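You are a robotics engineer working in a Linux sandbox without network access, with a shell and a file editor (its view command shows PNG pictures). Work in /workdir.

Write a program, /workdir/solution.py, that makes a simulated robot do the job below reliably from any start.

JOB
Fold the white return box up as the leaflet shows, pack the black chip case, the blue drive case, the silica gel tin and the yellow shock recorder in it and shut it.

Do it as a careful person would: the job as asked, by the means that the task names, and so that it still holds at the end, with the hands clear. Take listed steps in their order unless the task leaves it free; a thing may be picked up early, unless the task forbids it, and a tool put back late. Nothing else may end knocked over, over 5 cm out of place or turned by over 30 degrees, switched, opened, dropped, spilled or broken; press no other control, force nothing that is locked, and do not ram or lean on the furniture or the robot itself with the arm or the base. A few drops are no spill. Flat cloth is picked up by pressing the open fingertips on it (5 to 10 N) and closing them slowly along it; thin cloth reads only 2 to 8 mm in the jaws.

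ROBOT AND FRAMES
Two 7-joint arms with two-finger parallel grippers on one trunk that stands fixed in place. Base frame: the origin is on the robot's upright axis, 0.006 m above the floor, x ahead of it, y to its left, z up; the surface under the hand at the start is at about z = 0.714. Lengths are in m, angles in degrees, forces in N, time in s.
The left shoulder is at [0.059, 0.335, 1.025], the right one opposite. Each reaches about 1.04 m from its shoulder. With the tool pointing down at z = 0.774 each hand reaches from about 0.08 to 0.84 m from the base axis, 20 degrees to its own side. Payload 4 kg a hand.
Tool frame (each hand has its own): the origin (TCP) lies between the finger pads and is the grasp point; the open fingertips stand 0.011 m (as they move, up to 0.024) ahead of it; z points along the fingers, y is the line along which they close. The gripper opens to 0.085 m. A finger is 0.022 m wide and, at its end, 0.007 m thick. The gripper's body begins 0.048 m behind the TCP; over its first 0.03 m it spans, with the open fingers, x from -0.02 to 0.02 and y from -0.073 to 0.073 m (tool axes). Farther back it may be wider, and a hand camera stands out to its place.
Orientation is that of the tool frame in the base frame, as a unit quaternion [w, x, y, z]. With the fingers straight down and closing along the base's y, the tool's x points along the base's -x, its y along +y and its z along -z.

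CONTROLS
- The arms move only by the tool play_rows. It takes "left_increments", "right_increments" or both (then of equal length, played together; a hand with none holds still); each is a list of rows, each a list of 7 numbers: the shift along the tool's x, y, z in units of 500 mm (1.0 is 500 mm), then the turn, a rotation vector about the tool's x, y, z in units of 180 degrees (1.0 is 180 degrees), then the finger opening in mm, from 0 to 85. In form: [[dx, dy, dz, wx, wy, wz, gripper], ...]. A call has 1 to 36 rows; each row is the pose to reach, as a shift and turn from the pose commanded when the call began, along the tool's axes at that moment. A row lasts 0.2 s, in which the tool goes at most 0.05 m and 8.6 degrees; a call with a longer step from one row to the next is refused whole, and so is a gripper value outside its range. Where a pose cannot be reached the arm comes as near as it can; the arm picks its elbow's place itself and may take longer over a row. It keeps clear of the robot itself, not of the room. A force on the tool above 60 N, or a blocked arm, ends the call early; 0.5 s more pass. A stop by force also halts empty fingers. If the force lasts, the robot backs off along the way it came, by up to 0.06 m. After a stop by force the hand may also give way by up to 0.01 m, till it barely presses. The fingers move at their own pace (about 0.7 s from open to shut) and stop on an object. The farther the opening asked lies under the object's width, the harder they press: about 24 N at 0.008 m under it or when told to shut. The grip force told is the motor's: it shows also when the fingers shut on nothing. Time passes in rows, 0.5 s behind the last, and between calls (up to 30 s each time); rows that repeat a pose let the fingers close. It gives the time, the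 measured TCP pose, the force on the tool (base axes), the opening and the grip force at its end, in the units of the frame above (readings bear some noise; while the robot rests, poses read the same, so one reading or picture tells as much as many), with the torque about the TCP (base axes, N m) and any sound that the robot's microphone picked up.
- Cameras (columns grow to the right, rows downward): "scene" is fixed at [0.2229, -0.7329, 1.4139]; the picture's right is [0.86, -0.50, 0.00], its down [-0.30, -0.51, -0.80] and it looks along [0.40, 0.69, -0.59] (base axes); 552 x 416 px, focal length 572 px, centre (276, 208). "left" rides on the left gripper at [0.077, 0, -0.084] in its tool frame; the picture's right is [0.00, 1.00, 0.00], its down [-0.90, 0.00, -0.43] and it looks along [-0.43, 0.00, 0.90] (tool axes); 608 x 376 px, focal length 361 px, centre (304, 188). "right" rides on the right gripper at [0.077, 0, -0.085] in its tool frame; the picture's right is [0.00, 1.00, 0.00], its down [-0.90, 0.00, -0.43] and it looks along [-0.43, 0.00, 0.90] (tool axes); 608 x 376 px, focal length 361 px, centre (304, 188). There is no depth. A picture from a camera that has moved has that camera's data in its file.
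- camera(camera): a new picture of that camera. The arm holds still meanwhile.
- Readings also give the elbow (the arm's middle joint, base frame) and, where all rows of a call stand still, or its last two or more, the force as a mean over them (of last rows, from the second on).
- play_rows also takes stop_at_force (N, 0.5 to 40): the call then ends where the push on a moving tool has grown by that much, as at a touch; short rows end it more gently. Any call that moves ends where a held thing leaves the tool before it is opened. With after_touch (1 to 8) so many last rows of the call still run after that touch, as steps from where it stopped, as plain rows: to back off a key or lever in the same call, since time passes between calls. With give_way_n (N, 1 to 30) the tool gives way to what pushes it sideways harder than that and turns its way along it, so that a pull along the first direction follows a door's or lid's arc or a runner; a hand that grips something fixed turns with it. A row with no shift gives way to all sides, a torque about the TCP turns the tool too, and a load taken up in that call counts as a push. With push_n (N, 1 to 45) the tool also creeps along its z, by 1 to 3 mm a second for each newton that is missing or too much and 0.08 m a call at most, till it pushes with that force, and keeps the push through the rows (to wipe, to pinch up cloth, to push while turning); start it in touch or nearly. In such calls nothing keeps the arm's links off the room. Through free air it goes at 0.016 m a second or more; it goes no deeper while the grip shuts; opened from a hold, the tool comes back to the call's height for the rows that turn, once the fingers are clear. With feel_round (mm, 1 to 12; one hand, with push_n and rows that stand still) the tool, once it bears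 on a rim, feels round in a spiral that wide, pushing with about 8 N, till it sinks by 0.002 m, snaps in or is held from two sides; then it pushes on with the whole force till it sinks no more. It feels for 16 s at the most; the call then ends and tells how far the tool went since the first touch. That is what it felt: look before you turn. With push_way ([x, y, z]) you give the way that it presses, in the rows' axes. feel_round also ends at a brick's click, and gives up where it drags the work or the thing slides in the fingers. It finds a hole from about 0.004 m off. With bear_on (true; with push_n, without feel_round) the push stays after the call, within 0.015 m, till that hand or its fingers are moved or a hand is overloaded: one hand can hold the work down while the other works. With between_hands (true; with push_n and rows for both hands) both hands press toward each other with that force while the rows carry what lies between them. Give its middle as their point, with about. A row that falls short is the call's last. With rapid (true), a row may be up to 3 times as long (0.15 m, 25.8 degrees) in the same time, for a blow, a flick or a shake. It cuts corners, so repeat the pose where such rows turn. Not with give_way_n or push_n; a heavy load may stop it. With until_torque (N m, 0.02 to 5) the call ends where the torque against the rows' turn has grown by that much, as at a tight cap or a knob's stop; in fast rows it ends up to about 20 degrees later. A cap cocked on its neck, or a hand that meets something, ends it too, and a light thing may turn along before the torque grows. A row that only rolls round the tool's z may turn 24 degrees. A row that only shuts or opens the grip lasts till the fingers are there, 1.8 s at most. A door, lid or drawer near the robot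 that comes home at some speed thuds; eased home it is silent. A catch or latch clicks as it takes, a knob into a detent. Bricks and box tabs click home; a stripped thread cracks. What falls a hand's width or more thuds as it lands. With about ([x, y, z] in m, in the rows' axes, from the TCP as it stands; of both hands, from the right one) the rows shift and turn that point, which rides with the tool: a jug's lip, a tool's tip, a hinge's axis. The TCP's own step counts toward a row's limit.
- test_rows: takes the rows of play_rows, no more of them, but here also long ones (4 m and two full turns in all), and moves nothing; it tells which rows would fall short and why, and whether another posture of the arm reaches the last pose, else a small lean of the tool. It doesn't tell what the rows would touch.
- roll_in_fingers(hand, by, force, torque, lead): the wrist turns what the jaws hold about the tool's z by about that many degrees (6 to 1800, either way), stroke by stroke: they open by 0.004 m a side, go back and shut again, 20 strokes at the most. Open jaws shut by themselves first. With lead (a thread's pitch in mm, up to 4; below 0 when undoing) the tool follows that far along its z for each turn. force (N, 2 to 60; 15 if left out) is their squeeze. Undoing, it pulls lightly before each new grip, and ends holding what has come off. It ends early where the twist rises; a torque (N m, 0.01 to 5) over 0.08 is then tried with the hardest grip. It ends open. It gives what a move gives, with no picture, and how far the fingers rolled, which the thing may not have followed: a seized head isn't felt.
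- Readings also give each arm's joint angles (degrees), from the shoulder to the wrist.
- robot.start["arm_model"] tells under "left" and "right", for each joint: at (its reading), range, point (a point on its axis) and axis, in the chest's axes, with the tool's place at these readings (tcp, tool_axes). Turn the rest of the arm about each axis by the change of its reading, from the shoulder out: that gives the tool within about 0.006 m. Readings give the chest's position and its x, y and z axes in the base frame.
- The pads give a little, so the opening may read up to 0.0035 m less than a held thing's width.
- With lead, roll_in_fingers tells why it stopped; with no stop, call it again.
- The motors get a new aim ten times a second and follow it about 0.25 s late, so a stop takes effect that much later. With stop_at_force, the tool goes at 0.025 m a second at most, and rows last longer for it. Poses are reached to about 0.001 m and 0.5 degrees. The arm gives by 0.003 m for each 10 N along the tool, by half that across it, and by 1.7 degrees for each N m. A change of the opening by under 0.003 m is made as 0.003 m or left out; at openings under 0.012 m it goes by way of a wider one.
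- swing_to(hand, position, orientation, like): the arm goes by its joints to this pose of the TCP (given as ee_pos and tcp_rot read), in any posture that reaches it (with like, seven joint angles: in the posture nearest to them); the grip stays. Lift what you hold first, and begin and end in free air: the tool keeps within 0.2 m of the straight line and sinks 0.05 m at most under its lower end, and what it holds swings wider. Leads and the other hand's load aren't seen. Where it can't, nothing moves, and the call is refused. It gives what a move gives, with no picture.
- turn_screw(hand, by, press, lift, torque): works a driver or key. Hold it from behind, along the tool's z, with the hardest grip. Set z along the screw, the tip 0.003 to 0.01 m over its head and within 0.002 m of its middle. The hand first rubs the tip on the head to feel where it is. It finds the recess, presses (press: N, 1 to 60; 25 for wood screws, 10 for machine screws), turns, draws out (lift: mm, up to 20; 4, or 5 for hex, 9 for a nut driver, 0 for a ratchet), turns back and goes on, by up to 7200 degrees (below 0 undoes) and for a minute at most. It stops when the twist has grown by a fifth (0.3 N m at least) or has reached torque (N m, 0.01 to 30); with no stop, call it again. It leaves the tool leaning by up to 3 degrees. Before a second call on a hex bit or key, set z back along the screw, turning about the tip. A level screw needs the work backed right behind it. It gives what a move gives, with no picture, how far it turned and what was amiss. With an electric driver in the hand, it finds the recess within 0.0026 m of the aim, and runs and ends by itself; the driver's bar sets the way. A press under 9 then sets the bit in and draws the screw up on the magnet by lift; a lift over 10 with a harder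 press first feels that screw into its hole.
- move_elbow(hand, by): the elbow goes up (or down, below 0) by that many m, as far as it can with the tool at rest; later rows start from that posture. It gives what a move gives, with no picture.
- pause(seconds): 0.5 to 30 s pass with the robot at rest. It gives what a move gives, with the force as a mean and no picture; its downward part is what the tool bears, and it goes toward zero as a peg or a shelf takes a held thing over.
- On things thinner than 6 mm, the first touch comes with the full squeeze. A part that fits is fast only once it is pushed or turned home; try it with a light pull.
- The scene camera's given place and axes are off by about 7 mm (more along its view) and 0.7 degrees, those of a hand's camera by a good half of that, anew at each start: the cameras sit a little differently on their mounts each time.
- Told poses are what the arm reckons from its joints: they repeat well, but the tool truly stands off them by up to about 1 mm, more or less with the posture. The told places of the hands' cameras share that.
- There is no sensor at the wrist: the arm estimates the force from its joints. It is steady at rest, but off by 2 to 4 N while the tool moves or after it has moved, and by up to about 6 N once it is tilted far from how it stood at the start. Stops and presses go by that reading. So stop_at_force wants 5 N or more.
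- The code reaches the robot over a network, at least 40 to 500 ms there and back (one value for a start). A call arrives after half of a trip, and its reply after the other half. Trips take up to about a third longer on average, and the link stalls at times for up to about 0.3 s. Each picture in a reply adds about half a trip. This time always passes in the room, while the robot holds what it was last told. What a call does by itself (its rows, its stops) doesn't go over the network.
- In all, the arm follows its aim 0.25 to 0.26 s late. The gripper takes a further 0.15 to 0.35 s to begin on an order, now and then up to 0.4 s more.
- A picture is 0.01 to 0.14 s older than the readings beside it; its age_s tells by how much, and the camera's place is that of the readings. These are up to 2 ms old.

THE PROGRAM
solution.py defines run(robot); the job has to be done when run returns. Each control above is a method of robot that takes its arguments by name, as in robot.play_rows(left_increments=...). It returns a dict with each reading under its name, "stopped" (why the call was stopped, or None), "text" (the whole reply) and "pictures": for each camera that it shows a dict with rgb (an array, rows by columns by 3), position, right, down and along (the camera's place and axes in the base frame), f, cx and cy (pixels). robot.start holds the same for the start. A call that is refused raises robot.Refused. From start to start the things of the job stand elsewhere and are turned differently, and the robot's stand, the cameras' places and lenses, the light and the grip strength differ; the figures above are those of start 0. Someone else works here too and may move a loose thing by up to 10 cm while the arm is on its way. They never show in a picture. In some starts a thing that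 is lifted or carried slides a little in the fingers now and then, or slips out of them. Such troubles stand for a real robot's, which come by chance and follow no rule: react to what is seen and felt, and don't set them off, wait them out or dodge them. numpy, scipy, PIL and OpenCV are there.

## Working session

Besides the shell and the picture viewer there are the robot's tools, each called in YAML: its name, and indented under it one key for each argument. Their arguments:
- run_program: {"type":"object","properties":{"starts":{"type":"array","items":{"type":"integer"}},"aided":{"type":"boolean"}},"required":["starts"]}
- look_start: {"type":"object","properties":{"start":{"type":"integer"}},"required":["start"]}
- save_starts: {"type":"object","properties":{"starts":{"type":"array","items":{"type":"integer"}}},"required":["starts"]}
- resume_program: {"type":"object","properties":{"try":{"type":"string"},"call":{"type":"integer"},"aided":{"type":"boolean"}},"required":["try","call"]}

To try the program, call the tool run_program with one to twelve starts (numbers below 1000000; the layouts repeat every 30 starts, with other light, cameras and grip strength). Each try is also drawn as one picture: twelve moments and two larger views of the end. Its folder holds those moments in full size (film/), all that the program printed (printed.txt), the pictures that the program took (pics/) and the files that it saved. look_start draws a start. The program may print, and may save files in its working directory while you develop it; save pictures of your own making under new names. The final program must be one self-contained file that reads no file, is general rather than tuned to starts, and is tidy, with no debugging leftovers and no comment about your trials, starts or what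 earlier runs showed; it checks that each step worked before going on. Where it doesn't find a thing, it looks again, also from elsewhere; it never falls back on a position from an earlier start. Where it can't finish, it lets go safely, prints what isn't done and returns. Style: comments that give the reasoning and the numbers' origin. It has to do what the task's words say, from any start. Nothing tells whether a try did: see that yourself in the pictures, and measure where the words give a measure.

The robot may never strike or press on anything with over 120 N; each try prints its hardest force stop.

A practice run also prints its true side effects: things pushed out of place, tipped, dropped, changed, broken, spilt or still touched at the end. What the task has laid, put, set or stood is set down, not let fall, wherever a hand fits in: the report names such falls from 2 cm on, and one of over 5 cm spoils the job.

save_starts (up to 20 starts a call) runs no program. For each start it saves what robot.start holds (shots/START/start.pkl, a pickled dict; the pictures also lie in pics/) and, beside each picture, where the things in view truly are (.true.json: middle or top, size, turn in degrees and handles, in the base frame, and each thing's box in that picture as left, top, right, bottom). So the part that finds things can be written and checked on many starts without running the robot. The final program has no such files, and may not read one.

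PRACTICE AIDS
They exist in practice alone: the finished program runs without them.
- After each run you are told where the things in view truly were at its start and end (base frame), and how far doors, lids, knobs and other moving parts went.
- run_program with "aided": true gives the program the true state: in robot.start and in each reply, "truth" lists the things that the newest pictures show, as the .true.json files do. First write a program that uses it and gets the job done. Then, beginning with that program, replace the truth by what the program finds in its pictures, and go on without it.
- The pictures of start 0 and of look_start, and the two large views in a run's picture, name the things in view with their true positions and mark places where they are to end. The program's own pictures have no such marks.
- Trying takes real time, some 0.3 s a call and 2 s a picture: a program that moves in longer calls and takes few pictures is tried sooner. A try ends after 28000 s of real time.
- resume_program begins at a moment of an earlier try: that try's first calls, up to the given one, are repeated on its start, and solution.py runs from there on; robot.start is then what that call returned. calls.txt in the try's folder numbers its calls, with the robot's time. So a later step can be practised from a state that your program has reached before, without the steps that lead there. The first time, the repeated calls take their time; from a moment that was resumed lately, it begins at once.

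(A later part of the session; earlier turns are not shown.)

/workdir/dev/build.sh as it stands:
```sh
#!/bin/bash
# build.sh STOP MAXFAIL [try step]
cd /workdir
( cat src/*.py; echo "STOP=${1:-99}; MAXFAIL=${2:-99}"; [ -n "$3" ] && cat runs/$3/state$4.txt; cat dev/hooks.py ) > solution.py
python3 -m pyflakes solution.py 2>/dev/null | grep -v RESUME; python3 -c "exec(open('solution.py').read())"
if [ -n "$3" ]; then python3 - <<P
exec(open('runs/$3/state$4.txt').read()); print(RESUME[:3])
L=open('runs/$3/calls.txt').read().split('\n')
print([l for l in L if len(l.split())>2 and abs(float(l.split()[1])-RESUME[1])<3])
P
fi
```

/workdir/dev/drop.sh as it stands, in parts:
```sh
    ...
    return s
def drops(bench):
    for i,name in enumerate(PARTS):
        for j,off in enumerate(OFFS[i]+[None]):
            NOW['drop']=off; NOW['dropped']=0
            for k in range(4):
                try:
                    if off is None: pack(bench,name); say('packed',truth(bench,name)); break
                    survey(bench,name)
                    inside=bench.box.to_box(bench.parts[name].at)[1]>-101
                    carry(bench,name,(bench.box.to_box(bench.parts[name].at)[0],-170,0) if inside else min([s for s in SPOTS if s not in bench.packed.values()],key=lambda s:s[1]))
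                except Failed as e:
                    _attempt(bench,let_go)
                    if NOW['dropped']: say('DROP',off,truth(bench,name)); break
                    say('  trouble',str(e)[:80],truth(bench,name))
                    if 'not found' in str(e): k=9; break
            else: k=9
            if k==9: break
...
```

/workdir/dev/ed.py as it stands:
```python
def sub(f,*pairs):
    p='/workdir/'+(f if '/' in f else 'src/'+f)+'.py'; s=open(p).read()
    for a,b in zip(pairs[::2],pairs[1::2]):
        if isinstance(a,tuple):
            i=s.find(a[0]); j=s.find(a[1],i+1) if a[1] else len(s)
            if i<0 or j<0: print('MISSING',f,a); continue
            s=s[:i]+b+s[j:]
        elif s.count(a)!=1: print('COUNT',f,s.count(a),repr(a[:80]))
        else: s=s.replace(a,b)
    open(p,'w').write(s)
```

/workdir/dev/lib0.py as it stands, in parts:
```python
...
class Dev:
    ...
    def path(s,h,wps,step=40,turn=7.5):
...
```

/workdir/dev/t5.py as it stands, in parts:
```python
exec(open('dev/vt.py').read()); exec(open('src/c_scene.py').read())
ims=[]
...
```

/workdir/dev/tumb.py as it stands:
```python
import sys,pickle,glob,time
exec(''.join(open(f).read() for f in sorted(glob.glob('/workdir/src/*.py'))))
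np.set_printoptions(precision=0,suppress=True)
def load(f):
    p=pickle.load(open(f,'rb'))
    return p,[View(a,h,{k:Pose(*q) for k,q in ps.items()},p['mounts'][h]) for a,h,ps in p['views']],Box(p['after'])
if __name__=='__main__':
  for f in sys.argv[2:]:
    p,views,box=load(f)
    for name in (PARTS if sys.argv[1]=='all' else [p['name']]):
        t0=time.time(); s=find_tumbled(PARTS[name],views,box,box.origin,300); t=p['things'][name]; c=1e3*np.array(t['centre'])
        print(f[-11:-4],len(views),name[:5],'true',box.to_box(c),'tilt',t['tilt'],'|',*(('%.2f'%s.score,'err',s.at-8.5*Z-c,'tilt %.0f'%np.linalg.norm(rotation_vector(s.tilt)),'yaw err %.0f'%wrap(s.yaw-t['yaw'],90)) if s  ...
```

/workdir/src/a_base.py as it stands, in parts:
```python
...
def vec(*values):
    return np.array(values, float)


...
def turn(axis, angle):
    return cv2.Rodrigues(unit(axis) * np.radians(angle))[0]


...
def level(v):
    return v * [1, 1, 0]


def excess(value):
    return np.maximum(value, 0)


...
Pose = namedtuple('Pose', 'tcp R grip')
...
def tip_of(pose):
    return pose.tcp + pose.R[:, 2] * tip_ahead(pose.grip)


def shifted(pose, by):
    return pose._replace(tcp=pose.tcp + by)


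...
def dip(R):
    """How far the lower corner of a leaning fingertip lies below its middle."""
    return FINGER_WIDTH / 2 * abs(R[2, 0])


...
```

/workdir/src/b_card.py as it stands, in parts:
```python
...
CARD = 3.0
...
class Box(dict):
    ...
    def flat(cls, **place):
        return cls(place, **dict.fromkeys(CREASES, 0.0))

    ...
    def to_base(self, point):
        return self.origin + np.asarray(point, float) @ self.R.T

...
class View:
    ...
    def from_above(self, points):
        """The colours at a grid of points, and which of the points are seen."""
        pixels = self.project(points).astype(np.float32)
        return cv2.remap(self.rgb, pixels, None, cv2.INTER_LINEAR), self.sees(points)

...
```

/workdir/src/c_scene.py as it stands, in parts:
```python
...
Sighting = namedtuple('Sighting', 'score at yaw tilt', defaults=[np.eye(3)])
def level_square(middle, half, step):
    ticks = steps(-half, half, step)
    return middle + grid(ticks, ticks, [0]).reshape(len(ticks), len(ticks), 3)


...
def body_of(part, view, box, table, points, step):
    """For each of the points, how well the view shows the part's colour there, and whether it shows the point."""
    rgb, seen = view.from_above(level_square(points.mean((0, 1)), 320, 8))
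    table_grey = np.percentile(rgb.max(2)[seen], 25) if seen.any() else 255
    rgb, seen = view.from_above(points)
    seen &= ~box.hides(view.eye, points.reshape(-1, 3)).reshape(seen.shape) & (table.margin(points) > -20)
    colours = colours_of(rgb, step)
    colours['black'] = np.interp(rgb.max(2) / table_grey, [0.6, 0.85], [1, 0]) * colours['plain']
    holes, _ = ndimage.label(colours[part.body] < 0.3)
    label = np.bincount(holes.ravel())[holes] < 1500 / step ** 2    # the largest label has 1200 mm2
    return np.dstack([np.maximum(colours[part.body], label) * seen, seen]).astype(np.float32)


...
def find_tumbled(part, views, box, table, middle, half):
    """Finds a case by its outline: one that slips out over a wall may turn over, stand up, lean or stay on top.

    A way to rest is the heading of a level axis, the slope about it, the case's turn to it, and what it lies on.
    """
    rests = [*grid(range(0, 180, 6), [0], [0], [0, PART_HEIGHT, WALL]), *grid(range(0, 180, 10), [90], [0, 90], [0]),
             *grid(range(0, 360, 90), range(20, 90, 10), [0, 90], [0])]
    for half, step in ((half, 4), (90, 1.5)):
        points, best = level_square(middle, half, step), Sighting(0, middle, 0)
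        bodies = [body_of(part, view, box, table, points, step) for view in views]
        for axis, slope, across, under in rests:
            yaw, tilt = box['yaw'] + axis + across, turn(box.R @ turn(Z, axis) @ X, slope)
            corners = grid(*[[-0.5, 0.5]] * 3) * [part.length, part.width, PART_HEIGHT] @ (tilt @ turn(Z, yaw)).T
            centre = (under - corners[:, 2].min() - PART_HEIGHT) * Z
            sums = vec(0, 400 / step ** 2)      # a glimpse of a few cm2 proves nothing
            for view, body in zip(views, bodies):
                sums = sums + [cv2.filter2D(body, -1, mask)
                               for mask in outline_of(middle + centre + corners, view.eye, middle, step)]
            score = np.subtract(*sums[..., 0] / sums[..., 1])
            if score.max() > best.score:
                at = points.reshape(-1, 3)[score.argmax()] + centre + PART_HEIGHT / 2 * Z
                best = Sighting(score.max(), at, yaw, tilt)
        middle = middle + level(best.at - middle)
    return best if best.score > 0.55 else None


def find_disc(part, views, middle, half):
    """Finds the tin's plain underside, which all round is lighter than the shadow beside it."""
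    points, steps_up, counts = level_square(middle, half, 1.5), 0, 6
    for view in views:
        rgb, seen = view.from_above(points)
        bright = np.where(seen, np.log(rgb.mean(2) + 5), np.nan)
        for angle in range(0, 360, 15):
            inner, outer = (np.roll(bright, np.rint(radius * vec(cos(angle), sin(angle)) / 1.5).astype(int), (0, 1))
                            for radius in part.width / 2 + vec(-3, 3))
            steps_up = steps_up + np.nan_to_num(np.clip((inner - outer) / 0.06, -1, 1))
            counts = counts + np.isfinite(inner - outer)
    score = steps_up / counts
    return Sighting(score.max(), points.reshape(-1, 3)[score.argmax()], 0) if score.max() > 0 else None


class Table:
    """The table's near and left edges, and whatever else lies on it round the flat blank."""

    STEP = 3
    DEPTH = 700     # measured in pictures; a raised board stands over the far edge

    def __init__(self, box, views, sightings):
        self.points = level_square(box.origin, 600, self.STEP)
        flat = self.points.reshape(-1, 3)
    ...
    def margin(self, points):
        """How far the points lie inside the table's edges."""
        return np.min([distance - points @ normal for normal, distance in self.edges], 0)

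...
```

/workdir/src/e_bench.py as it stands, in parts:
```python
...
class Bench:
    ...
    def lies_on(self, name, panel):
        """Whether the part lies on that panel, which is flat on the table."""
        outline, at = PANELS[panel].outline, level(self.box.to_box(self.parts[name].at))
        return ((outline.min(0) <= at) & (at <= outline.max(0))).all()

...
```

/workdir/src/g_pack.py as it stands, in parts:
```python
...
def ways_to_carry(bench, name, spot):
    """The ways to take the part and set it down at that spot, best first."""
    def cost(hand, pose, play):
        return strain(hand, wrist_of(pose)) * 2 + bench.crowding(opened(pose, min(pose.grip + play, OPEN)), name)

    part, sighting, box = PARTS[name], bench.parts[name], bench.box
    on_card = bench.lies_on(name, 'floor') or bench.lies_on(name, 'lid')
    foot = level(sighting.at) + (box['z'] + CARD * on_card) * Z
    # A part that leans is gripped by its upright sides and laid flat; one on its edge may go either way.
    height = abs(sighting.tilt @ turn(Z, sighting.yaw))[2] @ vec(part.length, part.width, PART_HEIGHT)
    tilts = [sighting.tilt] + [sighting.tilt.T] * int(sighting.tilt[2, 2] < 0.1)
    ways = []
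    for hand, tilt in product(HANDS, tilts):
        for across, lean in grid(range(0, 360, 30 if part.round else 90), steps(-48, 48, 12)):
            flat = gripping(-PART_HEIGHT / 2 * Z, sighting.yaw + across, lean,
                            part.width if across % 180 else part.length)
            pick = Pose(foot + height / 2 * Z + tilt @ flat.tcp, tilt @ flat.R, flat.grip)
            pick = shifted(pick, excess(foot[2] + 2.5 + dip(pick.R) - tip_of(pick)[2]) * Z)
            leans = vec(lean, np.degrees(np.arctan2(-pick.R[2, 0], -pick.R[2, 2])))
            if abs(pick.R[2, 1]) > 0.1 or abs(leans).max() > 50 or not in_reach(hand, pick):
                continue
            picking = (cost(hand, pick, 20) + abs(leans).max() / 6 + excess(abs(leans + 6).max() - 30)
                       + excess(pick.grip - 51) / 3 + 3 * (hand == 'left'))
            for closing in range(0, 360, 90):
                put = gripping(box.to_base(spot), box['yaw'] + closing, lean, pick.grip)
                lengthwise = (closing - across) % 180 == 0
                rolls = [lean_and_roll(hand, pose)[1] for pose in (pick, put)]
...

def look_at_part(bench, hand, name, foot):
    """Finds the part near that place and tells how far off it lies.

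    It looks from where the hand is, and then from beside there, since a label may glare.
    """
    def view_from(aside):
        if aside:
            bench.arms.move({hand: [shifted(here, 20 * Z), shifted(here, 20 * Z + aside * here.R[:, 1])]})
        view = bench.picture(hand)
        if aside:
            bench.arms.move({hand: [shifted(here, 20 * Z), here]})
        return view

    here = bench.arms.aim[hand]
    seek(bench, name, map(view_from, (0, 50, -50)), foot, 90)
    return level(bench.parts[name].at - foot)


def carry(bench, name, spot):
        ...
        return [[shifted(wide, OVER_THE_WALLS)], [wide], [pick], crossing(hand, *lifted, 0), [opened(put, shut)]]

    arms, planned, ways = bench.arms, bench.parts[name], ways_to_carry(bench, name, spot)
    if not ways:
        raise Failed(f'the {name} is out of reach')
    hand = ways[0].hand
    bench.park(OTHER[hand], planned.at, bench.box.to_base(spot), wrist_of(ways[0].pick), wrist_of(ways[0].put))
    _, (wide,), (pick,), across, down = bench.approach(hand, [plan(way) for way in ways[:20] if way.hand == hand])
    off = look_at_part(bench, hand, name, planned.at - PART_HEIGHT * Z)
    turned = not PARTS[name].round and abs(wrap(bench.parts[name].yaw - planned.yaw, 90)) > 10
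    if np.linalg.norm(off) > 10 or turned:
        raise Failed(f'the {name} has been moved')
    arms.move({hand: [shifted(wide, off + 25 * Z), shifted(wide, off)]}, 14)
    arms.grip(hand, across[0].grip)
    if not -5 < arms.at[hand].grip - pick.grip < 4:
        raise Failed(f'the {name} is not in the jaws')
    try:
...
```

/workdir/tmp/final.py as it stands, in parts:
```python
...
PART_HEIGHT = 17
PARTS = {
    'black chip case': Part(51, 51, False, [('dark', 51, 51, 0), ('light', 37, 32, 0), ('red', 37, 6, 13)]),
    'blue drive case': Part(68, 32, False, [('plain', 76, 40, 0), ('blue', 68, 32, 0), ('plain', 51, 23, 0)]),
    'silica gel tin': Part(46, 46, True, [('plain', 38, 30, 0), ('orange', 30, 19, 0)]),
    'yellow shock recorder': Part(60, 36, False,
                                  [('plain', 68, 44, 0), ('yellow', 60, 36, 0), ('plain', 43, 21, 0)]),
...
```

```bash
cd /workdir && python3 - <<'E'
import sys; sys.path.insert(0,'dev')
from ed import sub
sub('g_pack', """    on_card = bench.lies_on(name, 'floor') or bench.lies_on(name, 'lid')
    foot = level(sighting.at) + (box['z'] + CARD * on_card) * Z
    # A part that leans is gripped by its upright sides and laid flat; one on its edge may go either way.
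    height = abs(sighting.tilt @ turn(Z, sighting.yaw))[2] @ vec(part.length, part.width, PART_HEIGHT)
""", """    under = CARD * (bench.lies_on(name, 'floor') or bench.lies_on(name, 'lid'))
    centre = sighting.at + (under - PART_HEIGHT / 2) * Z
    # A part that leans is gripped by its upright sides and laid flat; one on its edge may go either way.
""")
sub('g_pack', """            pick = Pose(foot + height / 2 * Z + tilt @ flat.tcp, tilt @ flat.R, flat.grip)
            pick = shifted(pick, excess(foot[2] + 2.5 + dip(pick.R) - tip_of(pick)[2]) * Z)
""", """            pick = Pose(centre + tilt @ flat.tcp, tilt @ flat.R, flat.grip)
            pick = shifted(pick, excess(box['z'] + under + 2.5 + dip(pick.R) - tip_of(pick)[2]) * Z)
""")
sub('g_pack', "def look_at_part(bench, hand, name, foot):", "def look_at_part(bench, hand, name, near):")
sub('g_pack', """foot, 90)
    return level(bench.parts[name].at - foot)""", """near, 90)
    return level(bench.parts[name].at - near)""")
sub('g_pack', "planned.at - PART_HEIGHT * Z)", "planned.at)")
s=open('dev/tumb.py').read()
s=s.replace("s=find_tumbled(PARTS[name],views,box,box.origin,300);","a=p.get('args',(box.origin,320))[-2:]; m=level(a[0])+(box['z']+17)*Z; s=find_disc(PARTS[name],views,m,a[1]) if PARTS[name].round else find_tumbled(PARTS[name],views,box,T,m,a[1]);")
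s=s.replace("if __name__","""import base64,zlib
exec(open('/workdir/runs/088_start223/state7.txt').read()); T=object.__new__(Table)
T.edges=pickle.loads(zlib.decompress(base64.b64decode(RESUME[3])))[2]['table'][2]['edges']
if __name__""").replace("else [p['name']])","else [p['name']] if sys.argv[1]=='own' else [n for n in PARTS if sys.argv[1] in n])")
open('dev/tumb.py','w').write(s)
E
python3 dev/tumb.py gel runs/101_start223/tumb0{07,10,54,67,74}.pkl runs/100_start223/drop310.pkl; python3 dev/tumb.py own runs/101_start223/tumb0{07,10,19,29,32,54,57,74}.pkl
```

```text
tumb007 5 silic true [  88. -276.    8.] tilt 0 | 0.92 err [-1.  0.  0.] tilt 0 yaw err -29 0s
tumb010 3 silic true [  88. -276.    8.] tilt 0 | 0.76 err [-244.  -12.    0.] tilt 0 yaw err -29 0s
tumb054 5 silic true [  72. -314.    8.] tilt 0 | 0.85 err [-1. -1.  0.] tilt 0 yaw err -29 0s
tumb067 5 silic true [ 43. -37.  11.] tilt 180 | 0.65 err [-185.  -57.   -3.] tilt 0 yaw err 42 0s
tumb074 5 silic true [ 43. -29.  11.] tilt 180 | 0.63 err [-180.  -59.   -3.] tilt 0 yaw err -42 0s
drop310 5 silic true [   6. -110.   23.] tilt 90 | 0.71 err [-50. -30. -15.] tilt 0 yaw err 30 0s
tumb007 5 black true [-45. -22.  11.] tilt 180 | 0.77 err [ 1. -3.  5.] tilt 20 yaw err -3 9s
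tumb010 3 black true [-45. -22.  11.] tilt 180 | 0.73 err [ 2.  2. 12.] tilt 40 yaw err -3 4s
tumb019 5 black true [-56. -91.  62.] tilt 2 | 0.63 err [-237.   68.  -37.] tilt 0 yaw err -10 9s
tumb029 5 blue  true [ -41. -123.   35.] tilt 109 | 0.78 err [-1.  0. -0.] tilt 80 yaw err 14 8s
tumb032 3 blue  true [ -41. -123.   35.] tilt 109 | 0.62 err [ 0.  1. -0.] tilt 80 yaw err 14 4s
tumb054 5 blue  true [-26. -81.  37.] tilt 118 | 0.74 err [-2.  0. -4.] tilt 60 yaw err 8 9s
tumb057 3 blue  true [-26. -81.  37.] tilt 118 | 0.68 err [ 1. -2. -3.] tilt 70 yaw err 8 3s
tumb074 5 yello true [ 20. -70.  33.] tilt 90 | 0.63 err [-0.  1. -3.] tilt 90 yaw err -13 9s
```

```bash
cd /workdir && python3 - <<'E'
import sys; sys.path.insert(0,'/workdir/dev')
from tumb import *
p,views,box=load('runs/101_start223/tumb019.pkl')
print(T.edges, T.margin(box.to_base(vec(-293,-23,0))), T.margin(box.origin))
pts=level_square(box.to_base(vec(-150,-60,17)),220,2)
rows=[np.hstack([v.from_above(pts)[0] for v in views])]
bs=[body_of(PARTS['black chip case'],v,box,T,pts,2) for v in views]
rows.append(np.hstack([np.dstack([b[...,0]*255,b[...,0]*255,np.where(b[...,1]>0,b[...,0]*255,120)]) for b in bs]))
cv2.imwrite('/workdir/tmp/m.png',np.vstack(rows)[...,::-1].clip(0,255).astype(np.uint8))
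E
```

```text
[(array([-1.,  1.,  0.]), np.float64(-194.54491218617102)), (array([-1., -1.,  0.]), np.float64(-215.65422486431447))] -148.28845739289375 128.22419983216804
```

View /workdir/tmp/m.png

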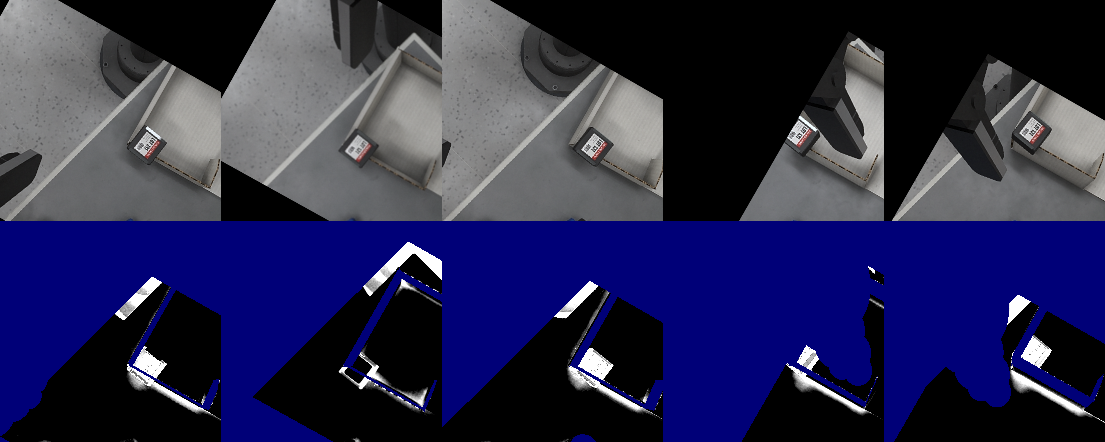

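```bash
cd /workdir && python3 - <<'E'
import sys; sys.path.insert(0,'dev')
from ed import sub
sub('c_scene', ".reshape(seen.shape) & (table.margin(points) > -20)", ".reshape(seen.shape)")
sub('c_scene', "np.maximum(colours[part.body], label) * seen, seen]", "np.maximum(colours[part.body], label) * seen * (table.margin(points) > 0), seen]")
sub('c_scene', "    return np.dstack([np.maximum(colours[part.body], label) * seen * (table.margin(points) > 0), seen]).astype(np.float32)", "    return np.float32(np.dstack([np.maximum(colours[part.body], label) * seen * (table.margin(points) > 0), seen]))")
sub('c_scene', "centre = (under - corners", "centre = (under + CARD / 2 - corners")
sub('c_scene', "+ centre + PART_HEIGHT / 2 * Z", "+ centre + (PART_HEIGHT - CARD) / 2 * Z")
sub('c_scene', "            score = np.subtract(*sums[..., 0] / sums[..., 1])\n", "            score = np.subtract(*sums[..., 0] / sums[..., 1]) - 0.03 * bool(slope or under)\n")
sub('c_scene', "level_square(middle, half, 1.5), 0, 6", "level_square(middle, half, 1.5), 0, 24")
sub('c_scene', "best.score > 0.55", "best.score > 0.3")
E
python3 dev/tumb.py gel runs/101_start223/tumb0{07,10,54,67,74}.pkl runs/100_start223/drop310.pkl; python3 dev/tumb.py own runs/101_start223/tumb0{07,10,19,22}.pkl; python3 dev/tumb.py black runs/101_start223/tumb0{67,74}.pkl
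```

```text
tumb007 5 silic true [  88. -276.    8.] tilt 0 | 0.75 err [-1.  0.  0.] tilt 0 yaw err -29 0s
tumb010 3 silic true [  88. -276.    8.] tilt 0 | 0.62 err [-244.  -12.    0.] tilt 0 yaw err -29 0s
tumb054 5 silic true [  72. -314.    8.] tilt 0 | 0.59 err [-2. -1.  0.] tilt 0 yaw err -29 0s
tumb067 5 silic true [ 43. -37.  11.] tilt 180 | 0.50 err [-94. -43.  -3.] tilt 0 yaw err 42 0s
tumb074 5 silic true [ 43. -29.  11.] tilt 180 | 0.47 err [-84. -49.  -3.] tilt 0 yaw err -42 0s
drop310 5 silic true [   6. -110.   23.] tilt 90 | 0.61 err [-50. -30. -15.] tilt 0 yaw err 30 0s
tumb007 5 black true [-45. -22.  11.] tilt 180 | 0.77 err [-0. -2. -3.] tilt 0 yaw err -3 9s
tumb010 3 black true [-45. -22.  11.] tilt 180 | 0.70 err [1. 1. 5.] tilt 20 yaw err -3 3s
tumb019 5 black true [-56. -91.  62.] tilt 2 | 0.55 err [-2.  1. -3.] tilt 0 yaw err 2 9s
tumb022 3 black true [-56. -91.  62.] tilt 2 | none 4s
tumb067 5 black true [-242.   10. -712.] tilt 180 | none 9s
tumb074 5 black true [-242.   10. -712.] tilt 180 | 0.35 err [503.  19. 739.] tilt 70 yaw err 19 9s
```

```bash
cd /workdir && cat > tmp/disc.py <<'E'
import sys; sys.path.insert(0,'/workdir/dev')
from tumb import *
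def disc(views,middle,half,eps,sg,prior):
    points=level_square(middle,half,1.5); sums=vec(0,0,prior)
    ring=level_square(0,27,1.5)@[1,1j,0]; ring=np.exp(-2j*np.angle(ring))*(abs(abs(ring)-23)<1.2); ring/=abs(ring).sum()
    a=0;n=prior
    for view in views:
        rgb,seen=view.from_above(points)
        gx,gy=np.gradient(np.log(rgb.mean(2)+5)); g=(gx+1j*gy)**2
        g=ndimage.gaussian_filter(g,sg)/(ndimage.gaussian_filter(abs(g),sg)+eps**2)*seen
        a=a+cv2.filter2D(g.real,-1,ring.real)-cv2.filter2D(g.imag,-1,ring.imag); n=n+cv2.filter2D(1.0*seen,-1,abs(ring))
    return points,a/n
D=[load(f) for f in ['runs/101_start223/tumb0%s.pkl'%k for k in ('07','10','54','67','74','98')]+['runs/100_start223/drop310.pkl']]
for par in ((0.01,1,1),(0.02,1,1),(0.02,0.7,1),(0.04,1,1),(0.02,1,0.5)):
    o=''
    for p,views,box in D:
        a=p.get('args',(box.origin,320)); pts,s=disc(views,level(a[0])+(box['z']+18)*Z,a[1],*par)
        d=np.linalg.norm((pts-1e3*np.array(p['things']['silica gel tin']['centre']))[...,:2],axis=2)
        o+=' %.2f/%.2f'%(s[d<5].max(initial=0),s[d>10].max())
    print(par,o)
E
python3 tmp/disc.py
```

```text
(0.01, 1, 1)  0.68/0.47 0.00/0.30 0.54/0.38 0.62/0.33 0.52/0.32 0.58/0.33 0.34/0.36
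(0.02, 1, 1)  0.68/0.42 0.00/0.28 0.53/0.34 0.58/0.30 0.49/0.28 0.55/0.29 0.32/0.34
(0.02, 0.7, 1)  0.68/0.40 0.00/0.29 0.52/0.33 0.58/0.28 0.49/0.26 0.54/0.27 0.32/0.30
(0.04, 1, 1)  0.66/0.33 0.00/0.24 0.51/0.32 0.50/0.26 0.43/0.24 0.49/0.25 0.27/0.29
(0.02, 1, 0.5)  0.77/0.48 0.00/0.32 0.64/0.41 0.65/0.33 0.55/0.32 0.61/0.32 0.35/0.39
```

```bash
cd /workdir && python3 - <<'E'
import sys; sys.path.insert(0,'dev')
from ed import sub
s=open('src/c_scene.py').read()
a=s.index("def find_disc"); b=s.index("class Table:")
s=s[:a]+'''def find_disc(part, views, middle, half):
    """Finds the tin's plain underside, which is as grey as shaded card, by the edges that run round a circle.

    Directions are squared as complex numbers, so that it is the same which side of an edge is the lighter.
    """
    points, spokes = level_square(middle, half, 1.5), level_square(0, 27, 1.5) @ [1, 1j, 0]
    ring = np.exp(2j * np.angle(spokes)) * (abs(abs(spokes) - part.width / 2) < 1.2)
    along, shown = 0, abs(ring).sum()       # one view alone can give no more than half the score
    for view in views:
        rgb, seen = view.from_above(points)
        edges = (np.dstack(np.gradient(np.log(rgb.mean(2) + 5))) @ [1, 1j]) ** 2
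        edges *= seen / (abs(edges) + 0.025 ** 2)
        along = along + cv2.filter2D(edges.real, -1, ring.real) + cv2.filter2D(edges.imag, -1, ring.imag)
        shown = shown + cv2.filter2D(1.0 * seen, -1, abs(ring))
    score = along / shown
    return Sighting(score.max(), points.reshape(-1, 3)[score.argmax()], 0) if score.max() > 0.38 else None


'''+s[b:]
s=s.replace("best.score > 0.3 ","best.score > 0.45 ")
open('src/c_scene.py','w').write(s)
E
python3 dev/tumb.py gel runs/101_start223/tumb0{07,10,54,67,74}.pkl runs/100_start223/drop310.pkl; dev/drop.sh 088_start223 "[[-16,16,-24,28],[-26,26,14,-14],[18,-18,25,-25],[16,-16,22,-22]]"
```

```text
tumb007 5 silic true [  88. -276.    8.] tilt 0 | 0.60 err [-1.  0.  0.] tilt 0 yaw err -29 0s
tumb010 3 silic true [  88. -276.    8.] tilt 0 | none 0s
tumb054 5 silic true [  72. -314.    8.] tilt 0 | 0.44 err [1. 0. 0.] tilt 0 yaw err -29 0s
tumb067 5 silic true [ 43. -37.  11.] tilt 180 | 0.44 err [-2.  0. -3.] tilt 0 yaw err 42 0s
tumb074 5 silic true [ 43. -29.  11.] tilt 180 | none 0s
drop310 5 silic true [   6. -110.   23.] tilt 90 | none 0s
(7, 463.5, 213)
['212 463.5 s play_rows', '213 463.9 s camera']
```

resume_program:
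  try: "088_start223"
  call: 213
  aided: true

```text
start 223: the program ran to its end; ended at 535 s after 46 calls; force stops 0; side effects: rb chips was dropped, not set down; black chip case was let fall 6 cm into its place; picture: runs/102_start223/film.png
truly, at the start (base frame, m): white return box middle [0.502, -0.002, 0.719], turned -29.0 degrees; black chip case middle [0.652, -0.205, 0.726], turned -30.0 degrees; white return box inside top [0.503, -0.001, 0.721], turned -29.0 degrees; blue drive case middle [0.705, -0.131, 0.726], turned -58.0 degrees; silica gel tin middle [0.762, -0.054, 0.726], turned -61.0 degrees; yellow shock recorder middle [0.811, 0.036, 0.727], turned -49.0 degrees; white return box right front ear middle [0.56, -0.162, 0.719], turned to -0.0 degrees (shut 90.0, open 0.0); white return box inner wall middle [0.421, -0.151, 0.719], turned to -0.0 degrees (shut 90.0, open 0.0); white return box wall top middle [0.435, -0.126, 0.719], turned to -0.0 degrees (shut 90.0, open 0.0); white return box front wall middle [0.449, -0.101, 0.719], turned to -0.0 degrees (shut 90.0, open 0.0); white return box left back ear middle [0.445, 0.157, 0.719], turned to 0.0 degrees (shut 90.0, open 0.0); white return box left lid wing middle [0.507, 0.249, 0.719], turned to 0.0 degrees (shut 90.0, open 0.0); white return box right side middle [0.614, -0.063, 0.719], turned to 0.0 degrees (shut 90.0, open 0.0); white return box back wall middle [0.556, 0.096, 0.719], turned to -0.0 degrees (shut 90.0, open 0.0); white return box lid middle [0.608, 0.19, 0.719], turned to -0.0 degrees (shut 90.0, open 0.0); white return box left front ear middle [0.337, -0.04, 0.719], turned to -0.0 degrees (shut 90.0, open 0.0)
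truly, at the end (base frame, m): 
truly, parts that move: white return box right front ear turns from 90 (shut) to 0 (open) degrees: -0 at the start, -0 to -0 on the way, -0 at the end; white return box inner wall turns from 90 (shut) to 0 (open) degrees: -0 at the start, -0 to 88.6 on the way, 88.6 at the end; white return box wall top turns from 90 (shut) to 0 (open) degrees: -0 at the start, -0 to 90.6 on the way, 90.6 at the end; white return box front wall turns from 90 (shut) to 0 (open) degrees: -0 at the start, -0 to 89.4 on the way, 89.4 at the end; white return box left back ear turns from 90 (shut) to 0 (open) degrees: 0 at the start, 0 to 94.3 on the way, 94.3 at the end; white return box left lid wing turns from 90 (shut) to 0 (open) degrees: 0 at the start, 0 to 0 on the way, 0 at the end; white return box right side turns from 90 (shut) to 0 (open) degrees: 0 at the start, 0 to 91.5 on the way, 91.5 at the end; white return box back wall turns from 90 (shut) to 0 (open) degrees: -0 at the start, -0.1 to -0 on the way, -0.1 at the end
```

```bash
cd /workdir && d=$(ls -d runs/* | tail -1); cat $d/drops.txt; grep -A12 CRASH $d/log.txt
```

```text
DROP -16 black at[-53 -118 77] tilt 0 yaw -90
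CRASH Traceback (most recent call last):
  File "solution.py", line 2171, in run
    try: work(b,STEPS[k:]); log('END',NOW['t'])
         ~~~~^^^^^^^^^^^^^
  File "solution.py", line 2044, in work
    if attempt(bench, *step):
       ~~~~~~~^^^^^^^^^^^^^^
  File "solution.py", line 2158, in attempt
    return _attempt(bench,wrapped,*d)
  File "solution.py", line 2033, in attempt
    step(bench, *details)
    ~~~~^^^^^^^^^^^^^^^^^
  File "solution.py", line 2153, in wrapped
```

```bash
cd /workdir && d=$(ls -d runs/* | tail -1); tail -9 $d/log.txt | cut -c1-200
```

```text
    ~~~~^^^^^^^^^^^^^^^^^^^^^^^^^^^^^^^^^^^^^^^^^^^^^^^^^^^^^^^^^^^^^^^^^^^^^^^^^^^^^^^^
  File "solution.py", line 1573, in seek
    else find_tumbled(part, taken, bench.box, bench.table, middle, min(half, 320)))
         ~~~~~~~~~~~~^^^^^^^^^^^^^^^^^^^^^^^^^^^^^^^^^^^^^^^^^^^^^^^^^^^^^^^^^^^^^
  File "solution.py", line 2210, in find_tumbled
    pickle.dump(dict(views=[x.raw for x in views],after=dict(box),things=THINGS,mounts=B[0].mounts,name=name,args=a),open(f"tumb{NOW['pic']:03d}.pkl",'wb'))
    ~~~~~~~~~~~^^^^^^^^^^^^^^^^^^^^^^^^^^^^^^^^^^^^^^^^^^^^^^^^^^^^^^^^^^^^^^^^^^^^^^^^^^^^^^^^^^^^^^^^^^^^^^^^^^^^^^^^^^^^^^^^^^^^^^^^^^^^^^^^^^^^^^^^^^^^^
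_pickle.PicklingError: Can't pickle <class '<run_path>.Table'>: import of module '<run_path>' failed
```

```bash
cd /workdir && python3 - <<'E'
import sys; sys.path.insert(0,'dev')
from ed import sub
sub('c_scene', "        edges *= seen / (abs(edges) + 0.025 ** 2)\n", "        edges = seen * ndimage.gaussian_filter(edges, 0.7) / (ndimage.gaussian_filter(abs(edges), 0.7) + 0.02 ** 2)\n")
sub('c_scene', "points, spokes = level_square(middle, half, 1.5),", "points, spokes = level_square(middle + CARD / 2 * Z, half, 1.5),")
sub('c_scene', """    score = along / shown
    return Sighting(score.max(), points.reshape(-1, 3)[score.argmax()], 0) if score.max() > 0.38 else None
""", """    score = along / shown
    best = Sighting(score.max(), points.reshape(-1, 3)[score.argmax()] - CARD / 2 * Z, 0)
    return best if best.score > 0.4 else None
""")
s=open('dev/drop.sh').read().replace("args=a)","args=a[-2:])")
s=s.replace("def drops(bench):","""_fd=find_disc
def find_disc(*a):
    s=_fd(*a); say('    disc',len(a[1]),s and '%.2f err '%s.score+v(s.at-8.5*Z-1e3*np.array(THINGS['silica gel tin']['centre']))); return s
def drops(bench):""")
open('dev/drop.sh','w').write(s)
E
python3 dev/tumb.py gel runs/101_start223/tumb0{67,74}.pkl; dev/drop.sh 088_start223 "[[-16,16,-24,28],[-26,26,14,-14],[18,-18,25,-25],[16,-16,22,-22]]"
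```

```text
tumb067 5 silic true [ 43. -37.  11.] tilt 180 | 0.59 err [-1.  0. -3.] tilt 0 yaw err 42 0s
tumb074 5 silic true [ 43. -29.  11.] tilt 180 | 0.50 err [-1.  1. -3.] tilt 0 yaw err -42 0s
(7, 463.5, 213)
['212 463.5 s play_rows', '213 463.9 s camera']
```

resume_program:
  try: "088_start223"
  call: 213
  aided: true

```text
start 223: the program ran to its end; ended at 1759 s after 728 calls; force stops 0; side effects: rb recorder was dropped, not set down; rb gel was dropped, not set down; silica gel tin was let fall 5 cm into its place; yellow shock recorder was let fall 5 cm into its place; picture: runs/103_start223/film.png
truly, at the start (base frame, m): white return box middle [0.502, -0.002, 0.719], turned -29.0 degrees; black chip case middle [0.652, -0.205, 0.726], turned -30.0 degrees; white return box inside top [0.503, -0.001, 0.721], turned -29.0 degrees; blue drive case middle [0.705, -0.131, 0.726], turned -58.0 degrees; silica gel tin middle [0.762, -0.054, 0.726], turned -61.0 degrees; yellow shock recorder middle [0.811, 0.036, 0.727], turned -49.0 degrees; white return box right front ear middle [0.56, -0.162, 0.719], turned to -0.0 degrees (shut 90.0, open 0.0); white return box inner wall middle [0.421, -0.151, 0.719], turned to -0.0 degrees (shut 90.0, open 0.0); white return box wall top middle [0.435, -0.126, 0.719], turned to -0.0 degrees (shut 90.0, open 0.0); white return box front wall middle [0.449, -0.101, 0.719], turned to -0.0 degrees (shut 90.0, open 0.0); white return box left back ear middle [0.445, 0.157, 0.719], turned to 0.0 degrees (shut 90.0, open 0.0); white return box left lid wing middle [0.507, 0.249, 0.719], turned to 0.0 degrees (shut 90.0, open 0.0); white return box right side middle [0.614, -0.063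, 0.719], turned to 0.0 degrees (shut 90.0, open 0.0); white return box back wall middle [0.556, 0.096, 0.719], turned to -0.0 degrees (shut 90.0, open 0.0); white return box lid middle [0.608, 0.19, 0.719], turned to -0.0 degrees (shut 90.0, open 0.0); white return box left front ear middle [0.337, -0.04, 0.719], turned to -0.0 degrees (shut 90.0, open 0.0)
truly, at the end (base frame, m): white return box middle [0.432, 0.013, 0.719], turned -32.0 degrees; black chip case middle [0.44, -0.048, 0.729], turned 45.0 degrees; white return box inside top [0.433, 0.014, 0.721], turned -32.0 degrees; blue drive case middle [0.48, 0.035, 0.729], turned 52.0 degrees; silica gel tin middle [0.52, 0.014, 0.729], turned 105.0 degrees; yellow shock recorder middle [0.486, -0.013, 0.74], turned -135.0 degrees; white return box left lid wing middle [0.451, 0.264, 0.719], turned to -0.0 degrees (shut 90.0, open 0.0); white return box left back ear middle [0.414, 0.12, 0.744], turned to 94.2 degrees (shut 90.0, open 0.0); white return box wall top middle [0.387, -0.058, 0.77], turned to 92.4 degrees (shut 90.0, open 0.0); white return box lid middle [0.548, 0.199, 0.719], turned to 0.0 degrees (shut 90.0, open 0.0); white return box front wall middle [0.386, -0.061, 0.745], turned to 89.5 degrees (shut 90.0, open 0.0); white return box inner wall middle [0.389, -0.055, 0.745], turned to 86.8 degrees (shut 90.0, open 0.0); white return box back wall middle [0.492, 0.108, 0.719], turned to 0.0 degrees (shut 90.0, open 0.0); white return box lid flap middle [0.603, 0.286, 0.719], turned to -0.0 degrees (shut 90.0, open 0.0); white return box left side middle [0.346, 0.067, 0.745], turned to 91.5 degrees (shut 90.0, open 0.0); white return box right side middle [0.517, -0.041, 0.745], turned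 to 91.4 degrees (shut 90.0, open 0.0)
truly, parts that move: white return box right front ear turns from 90 (shut) to 0 (open) degrees: -0 at the start, -0 to 89.6 on the way, 89.6 at the end; white return box inner wall turns from 90 (shut) to 0 (open) degrees: -0 at the start, -0 to 88.7 on the way, 86.8 at the end; white return box wall top turns from 90 (shut) to 0 (open) degrees: -0 at the start, -0 to 92.5 on the way, 92.4 at the end; white return box front wall turns from 90 (shut) to 0 (open) degrees: -0 at the start, -0 to 90.5 on the way, 89.5 at the end; white return box left back ear turns from 90 (shut) to 0 (open) degrees: 0 at the start, 0 to 94.3 on the way, 94.2 at the end; white return box left lid wing turns from 90 (shut) to 0 (open) degrees: 0 at the start, 0 to 0 on the way, -0 at the end; white return box right side turns from 90 (shut) to 0 (open) degrees: 0 at the start, 0 to 91.5 on the way, 91.4 at the end; white return box back wall turns from 90 (shut) to 0 (open) degrees: -0 at the start, -0.1 to 0.8 on the way, 0 at the end
```

```bash
cd /workdir && d=$(ls -d runs/* | tail -1); cat $d/drops.txt; grep -c CRASH $d/log.txt; tail -2 $d/log.txt | cut -c1-200
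```

```text
DROP -16 black at[-54 -118 76] tilt 0 yaw -90
    outline7 n5 0.81 err [60 -25 -68] tilt 0
    outline10 n3 0.65 err [59 -22 -68] tilt 0
DROP 16 black at[-42 -42 11] tilt 0 yaw -88
DROP -24 black at[-17 -130 8] tilt 0 yaw -87
DROP 28 black at[-12 -56 28] tilt 90 yaw -26
    outline23 n5 0.72 err [1 -1 -3] tilt 90
    outline26 n3 0.71 err [1 -0 -3] tilt 90
    outline29 n3 0.73 err [-0 0 -3] tilt 0
packed black at[-25 -48 11] tilt 180 yaw -0
DROP -26 blue  at[33 -146 16] tilt 90 yaw -154
    outline37 n5 0.69 err [-0 0 -0] tilt 90
    outline40 n3 0.71 err [-1 -1 -0] tilt 90
DROP 26 blue  at[42 -146 16] tilt 90 yaw -158
    outline46 n5 0.71 err [0 -0 -0] tilt 90
    outline49 n3 0.73 err [1 2 -0] tilt 90
DROP 14 blue  at[30 -90 66] tilt 135 yaw -118
    outline55 n5 0.87 err [58 -16 -58] tilt 0
    outline58 n3 0.83 err [56 -16 -58] tilt 0
DROP -14 blue  at[1 -129 16] tilt 90 yaw -18
    outline63 n5 0.76 err [-0 -1 -0] tilt 90
    outline66 n3 0.84 err [-1 1 -0] tilt 90
    outline69 n3 0.86 err [-1 1 -3] tilt 0
packed blue  at[42 -40 11] tilt 180 yaw -1
DROP 18 silic at[42 -68 21] tilt 152 yaw 38
    disc 5 0.48 err [-1 0 -13]
    disc 3 None
  trouble the silica gel tin is not found silic at[42 -68 21] tilt 152 yaw 38
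DROP 16 yello at[52 -86 54] tilt 23 yaw -92
    outline86 n5 0.73 err [-2 -0 5] tilt 0
    outline89 n3 0.73 err [-4 3 -24] tilt 60
DROP -16 yello at[99 -216 9] tilt 0 yaw 156
    outline94 n5 0.89 err [1 1 -1] tilt 0
DROP 22 yello at[4 -68 22] tilt 21 yaw 172
DROP -22 yello at[-2 -63 22] tilt 21 yaw 165
  trouble the yellow shock recorder has been moved yello at[6 -61 22] tilt 21 yaw 167
  trouble the yellow shock recorder has been moved yello at[6 -61 22] tilt 21 yaw 167
  trouble the yellow shock recorder has been moved yello at[6 -61 22] tilt 21 yaw 167
  trouble the yellow shock recorder has been moved yello at[6 -61 22] tilt 21 yaw 167
0
  trouble the yellow shock recorder has been moved yello at[6 -61 22] tilt 21 yaw 167
STOP 1758.7
```

```bash
cd /workdir && ls src && wc -l src/*.py && cat src/g_pack.py
```

```text
a_base.py
b_card.py
c_scene.py
d_arms.py
e_bench.py
f_tray.py
g_pack.py
h_lid.py
z_run.py
  158 src/a_base.py
  378 src/b_card.py
  189 src/c_scene.py
  155 src/d_arms.py
  199 src/e_bench.py
  420 src/f_tray.py
  171 src/g_pack.py
  326 src/h_lid.py
   59 src/z_run.py
 2055 total
# -------------------------------------------------------------------- packing
# The flap will sweep down to x = -60 and the wings to y = 92, so the parts keep inside that.

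SPOTS = [(x, y, CARD) for x in (-28, 38) for y in (-39, 39)]
SPOTS_ON_LID = [(x, y, CARD) for x in (182, 260) for y in (-46, 46)]
OVER_THE_WALLS = 66 * Z
Way = namedtuple('Way', 'cost hand pick put')


def gripping(foot, closing, lean, width):
    """The hand round a part, closing along that heading and leaning across it."""
    camera = turn(Z, closing) @ Y
    R = tool(camera, lean * camera)
    return Pose(foot + 12 * level(R[:, 2]) + (2.5 + dip(R)) * Z - tip_ahead(width) * R[:, 2], R, width)


def ways_to_carry(bench, name, spot):
    """The ways to take the part and set it down at that spot, best first."""
    def cost(hand, pose, play):
        return strain(hand, wrist_of(pose)) * 2 + bench.crowding(opened(pose, min(pose.grip + play, OPEN)), name)

    part, sighting, box = PARTS[name], bench.parts[name], bench.box
    under = CARD * (bench.lies_on(name, 'floor') or bench.lies_on(name, 'lid'))
    centre = sighting.at + (under - PART_HEIGHT / 2) * Z
    # A part that leans is gripped by its upright sides and laid flat; one on its edge may go either way.
    tilts = [sighting.tilt] + [sighting.tilt.T] * int(sighting.tilt[2, 2] < 0.1)
    ways = []
    for hand, tilt in product(HANDS, tilts):
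        for across, lean in grid(range(0, 360, 30 if part.round else 90), steps(-48, 48, 12)):
            flat = gripping(-PART_HEIGHT / 2 * Z, sighting.yaw + across, lean,
                            part.width if across % 180 else part.length)
            pick = Pose(centre + tilt @ flat.tcp, tilt @ flat.R, flat.grip)
            pick = shifted(pick, excess(box['z'] + under + 2.5 + dip(pick.R) - tip_of(pick)[2]) * Z)
            leans = vec(lean, np.degrees(np.arctan2(-pick.R[2, 0], -pick.R[2, 2])))
            if abs(pick.R[2, 1]) > 0.1 or abs(leans).max() > 50 or not in_reach(hand, pick):
                continue
            picking = (cost(hand, pick, 20) + abs(leans).max() / 6 + excess(abs(leans + 6).max() - 30)
                       + excess(pick.grip - 51) / 3 + 3 * (hand == 'left'))
            for closing in range(0, 360, 90):
                put = gripping(box.to_base(spot), box['yaw'] + closing, lean, pick.grip)
                lengthwise = (closing - across) % 180 == 0
                rolls = [lean_and_roll(hand, pose)[1] for pose in (pick, put)]
                ways.append(Way(picking + cost(hand, put, 8) + abs(rolls[1] - rolls[0]) / 60
                                + excess(np.abs(rolls).max() - 100) / 20
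                                + lengthwise * excess(part.length - 51) * (1 if spot[0] < 0 else 0.2),
                                hand, pick, put))
    return sorted(ways, key=lambda way: way.cost)


def choose_spot(bench, name, others, spots):
    """The one of the spots for this part that leaves the best ones for the others."""
    if not spots:
        raise Failed(f'there is no room for the {name}')
    costs = [[min((way.cost for way in ways_to_carry(bench, part, spot)), default=1000) for spot in spots]
             for part in [name, *others][:len(spots)]]
    return spots[linear_sum_assignment(costs)[1][0]]


def seek(bench, name, views, near, half):
    """Takes one view after another until one shows the part's label within `half` of that place.

    A part that has slipped may lie any way up, so two views have to agree on its label.
    Failing that, all of them are searched for its outline.
    """
    part, middle, taken, places = PARTS[name], level(near) + (bench.box['z'] + PART_HEIGHT) * Z, [], []
    leaning = name in bench.parts and bench.parts[name].at[2] > middle[2] + 8
    for view in views:
        sighting = None if leaning else find_part(part, [view], middle, half)
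        if sighting and (name not in bench.slipped or any(np.linalg.norm(sighting.at - at) < 4 for at in places)):
            break
        taken.append(view)
        places += [sighting.at] if sighting else []
    else:
        sighting = (find_disc(part, taken, middle, min(half, 320)) if part.round
                    else find_tumbled(part, taken, bench.box, bench.table, middle, min(half, 320)))
    if not sighting:
        raise Failed(f'the {name} is not found')
    bench.parts[name] = sighting


def survey(bench, name):
    """Looks at the box and the parts from high up, and from elsewhere until that part is seen."""
    def view_over(hand, target):
        bench.park(OTHER[hand], bench.box.to_base(target))
        known, view = bench.box, bench.view(hand, target, 430 * Z)
        moved = not bench.locate([view]) or np.linalg.norm(bench.box.place - known.place) > 7
        if moved:
            bench.look(hand, 0 * X, 300 * Z)
        else:
            bench.box = known   # the near view that this came from is the more exact one
        bench.note_parts([view])
        return view

    last_seen = level(bench.box.to_box(bench.parts[name].at)) if name in bench.parts else -200 * Y
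    targets = [('right', 0.8 * last_seen), ('left', vec(0, -40, 0)), ('right', vec(-150, -150, 0)),
               ('right', vec(120, -200, 0)), ('right', vec(0, -320, 0))]
    seek(bench, name, (view_over(*target) for target in targets), bench.box.origin, 480)


def look_at_part(bench, hand, name, near):
    """Finds the part near that place and tells how far off it lies.

    It looks from where the hand is, and then from beside there, since a label may glare.
    """
    def view_from(aside):
        if aside:
            bench.arms.move({hand: [shifted(here, 20 * Z), shifted(here, 20 * Z + aside * here.R[:, 1])]})
        view = bench.picture(hand)
        if aside:
            bench.arms.move({hand: [shifted(here, 20 * Z), here]})
        return view

    here = bench.arms.aim[hand]
    seek(bench, name, map(view_from, (0, 50, -50)), near, 90)
    return level(bench.parts[name].at - near)


def carry(bench, name, spot):
    """Carries the part just over the walls and sets it down at that spot on the card."""
    def plan(way):
        pick, put, shut = way.pick, way.put, way.pick.grip - 8
        wide = opened(pick, min(pick.grip + 20, OPEN))
        lifted = [shifted(opened(end, shut), OVER_THE_WALLS) for end in (pick, put)]
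        return [[shifted(wide, OVER_THE_WALLS)], [wide], [pick], crossing(hand, *lifted, 0), [opened(put, shut)]]

    arms, planned, ways = bench.arms, bench.parts[name], ways_to_carry(bench, name, spot)
    if not ways:
        raise Failed(f'the {name} is out of reach')
    hand = ways[0].hand
    bench.park(OTHER[hand], planned.at, bench.box.to_base(spot), wrist_of(ways[0].pick), wrist_of(ways[0].put))
    _, (wide,), (pick,), across, down = bench.approach(hand, [plan(way) for way in ways[:20] if way.hand == hand])
    off = look_at_part(bench, hand, name, planned.at)
    turned = not PARTS[name].round and abs(wrap(bench.parts[name].yaw - planned.yaw, 90)) > 10
    if np.linalg.norm(off) > 10 or turned:
        raise Failed(f'the {name} has been moved')
    arms.move({hand: [shifted(wide, off + 25 * Z), shifted(wide, off)]}, 14)
    arms.grip(hand, across[0].grip)
    if not -5 < arms.at[hand].grip - pick.grip < 4:
        raise Failed(f'the {name} is not in the jaws')
    try:
        arms.move({hand: across}, 30, carrying=True)
        arms.move({hand: [shifted(down[0], 12 * Z), shifted(down[0], 6 * Z)] + down}, 20, carrying=True)
    except Failed:
        if arms.holds(hand):
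            up = shifted(arms.aim[hand], (across[0].tcp - arms.aim[hand].tcp) * Z)
            arms.move({hand: [up, across[0], opened(pick, across[0].grip)]}, 12)
        bench.slipped.add(name)
        raise
    arms.grip(hand, pick.grip + 8)
    arms.move({hand: [shifted(arms.aim[hand], 90 * Z)]}, 25)
    if np.linalg.norm(look_at_part(bench, hand, name, bench.box.to_base(spot))) > 10:
        raise Failed(f'the {name} is not in its place')


def set_aside(bench, name, *others):
    """Puts the part on the flat lid, where it is out of the way wherever the blank goes."""
    bench.release()
    survey(bench, name)
    if not bench.lies_on(name, 'lid'):
        free = [spot for spot in SPOTS_ON_LID if bench.gap_to_parts(bench.box.to_base(spot)) > 37]
        carry(bench, name, choose_spot(bench, name, others, free))


def pack(bench, name):
    survey(bench, name)
    others = [other for other in bench.parts if other != name and other not in bench.packed]
    spot = choose_spot(bench, name, others, [spot for spot in SPOTS if spot not in bench.packed.values()])
    carry(bench, name, spot)
    bench.packed[name] = spot
```

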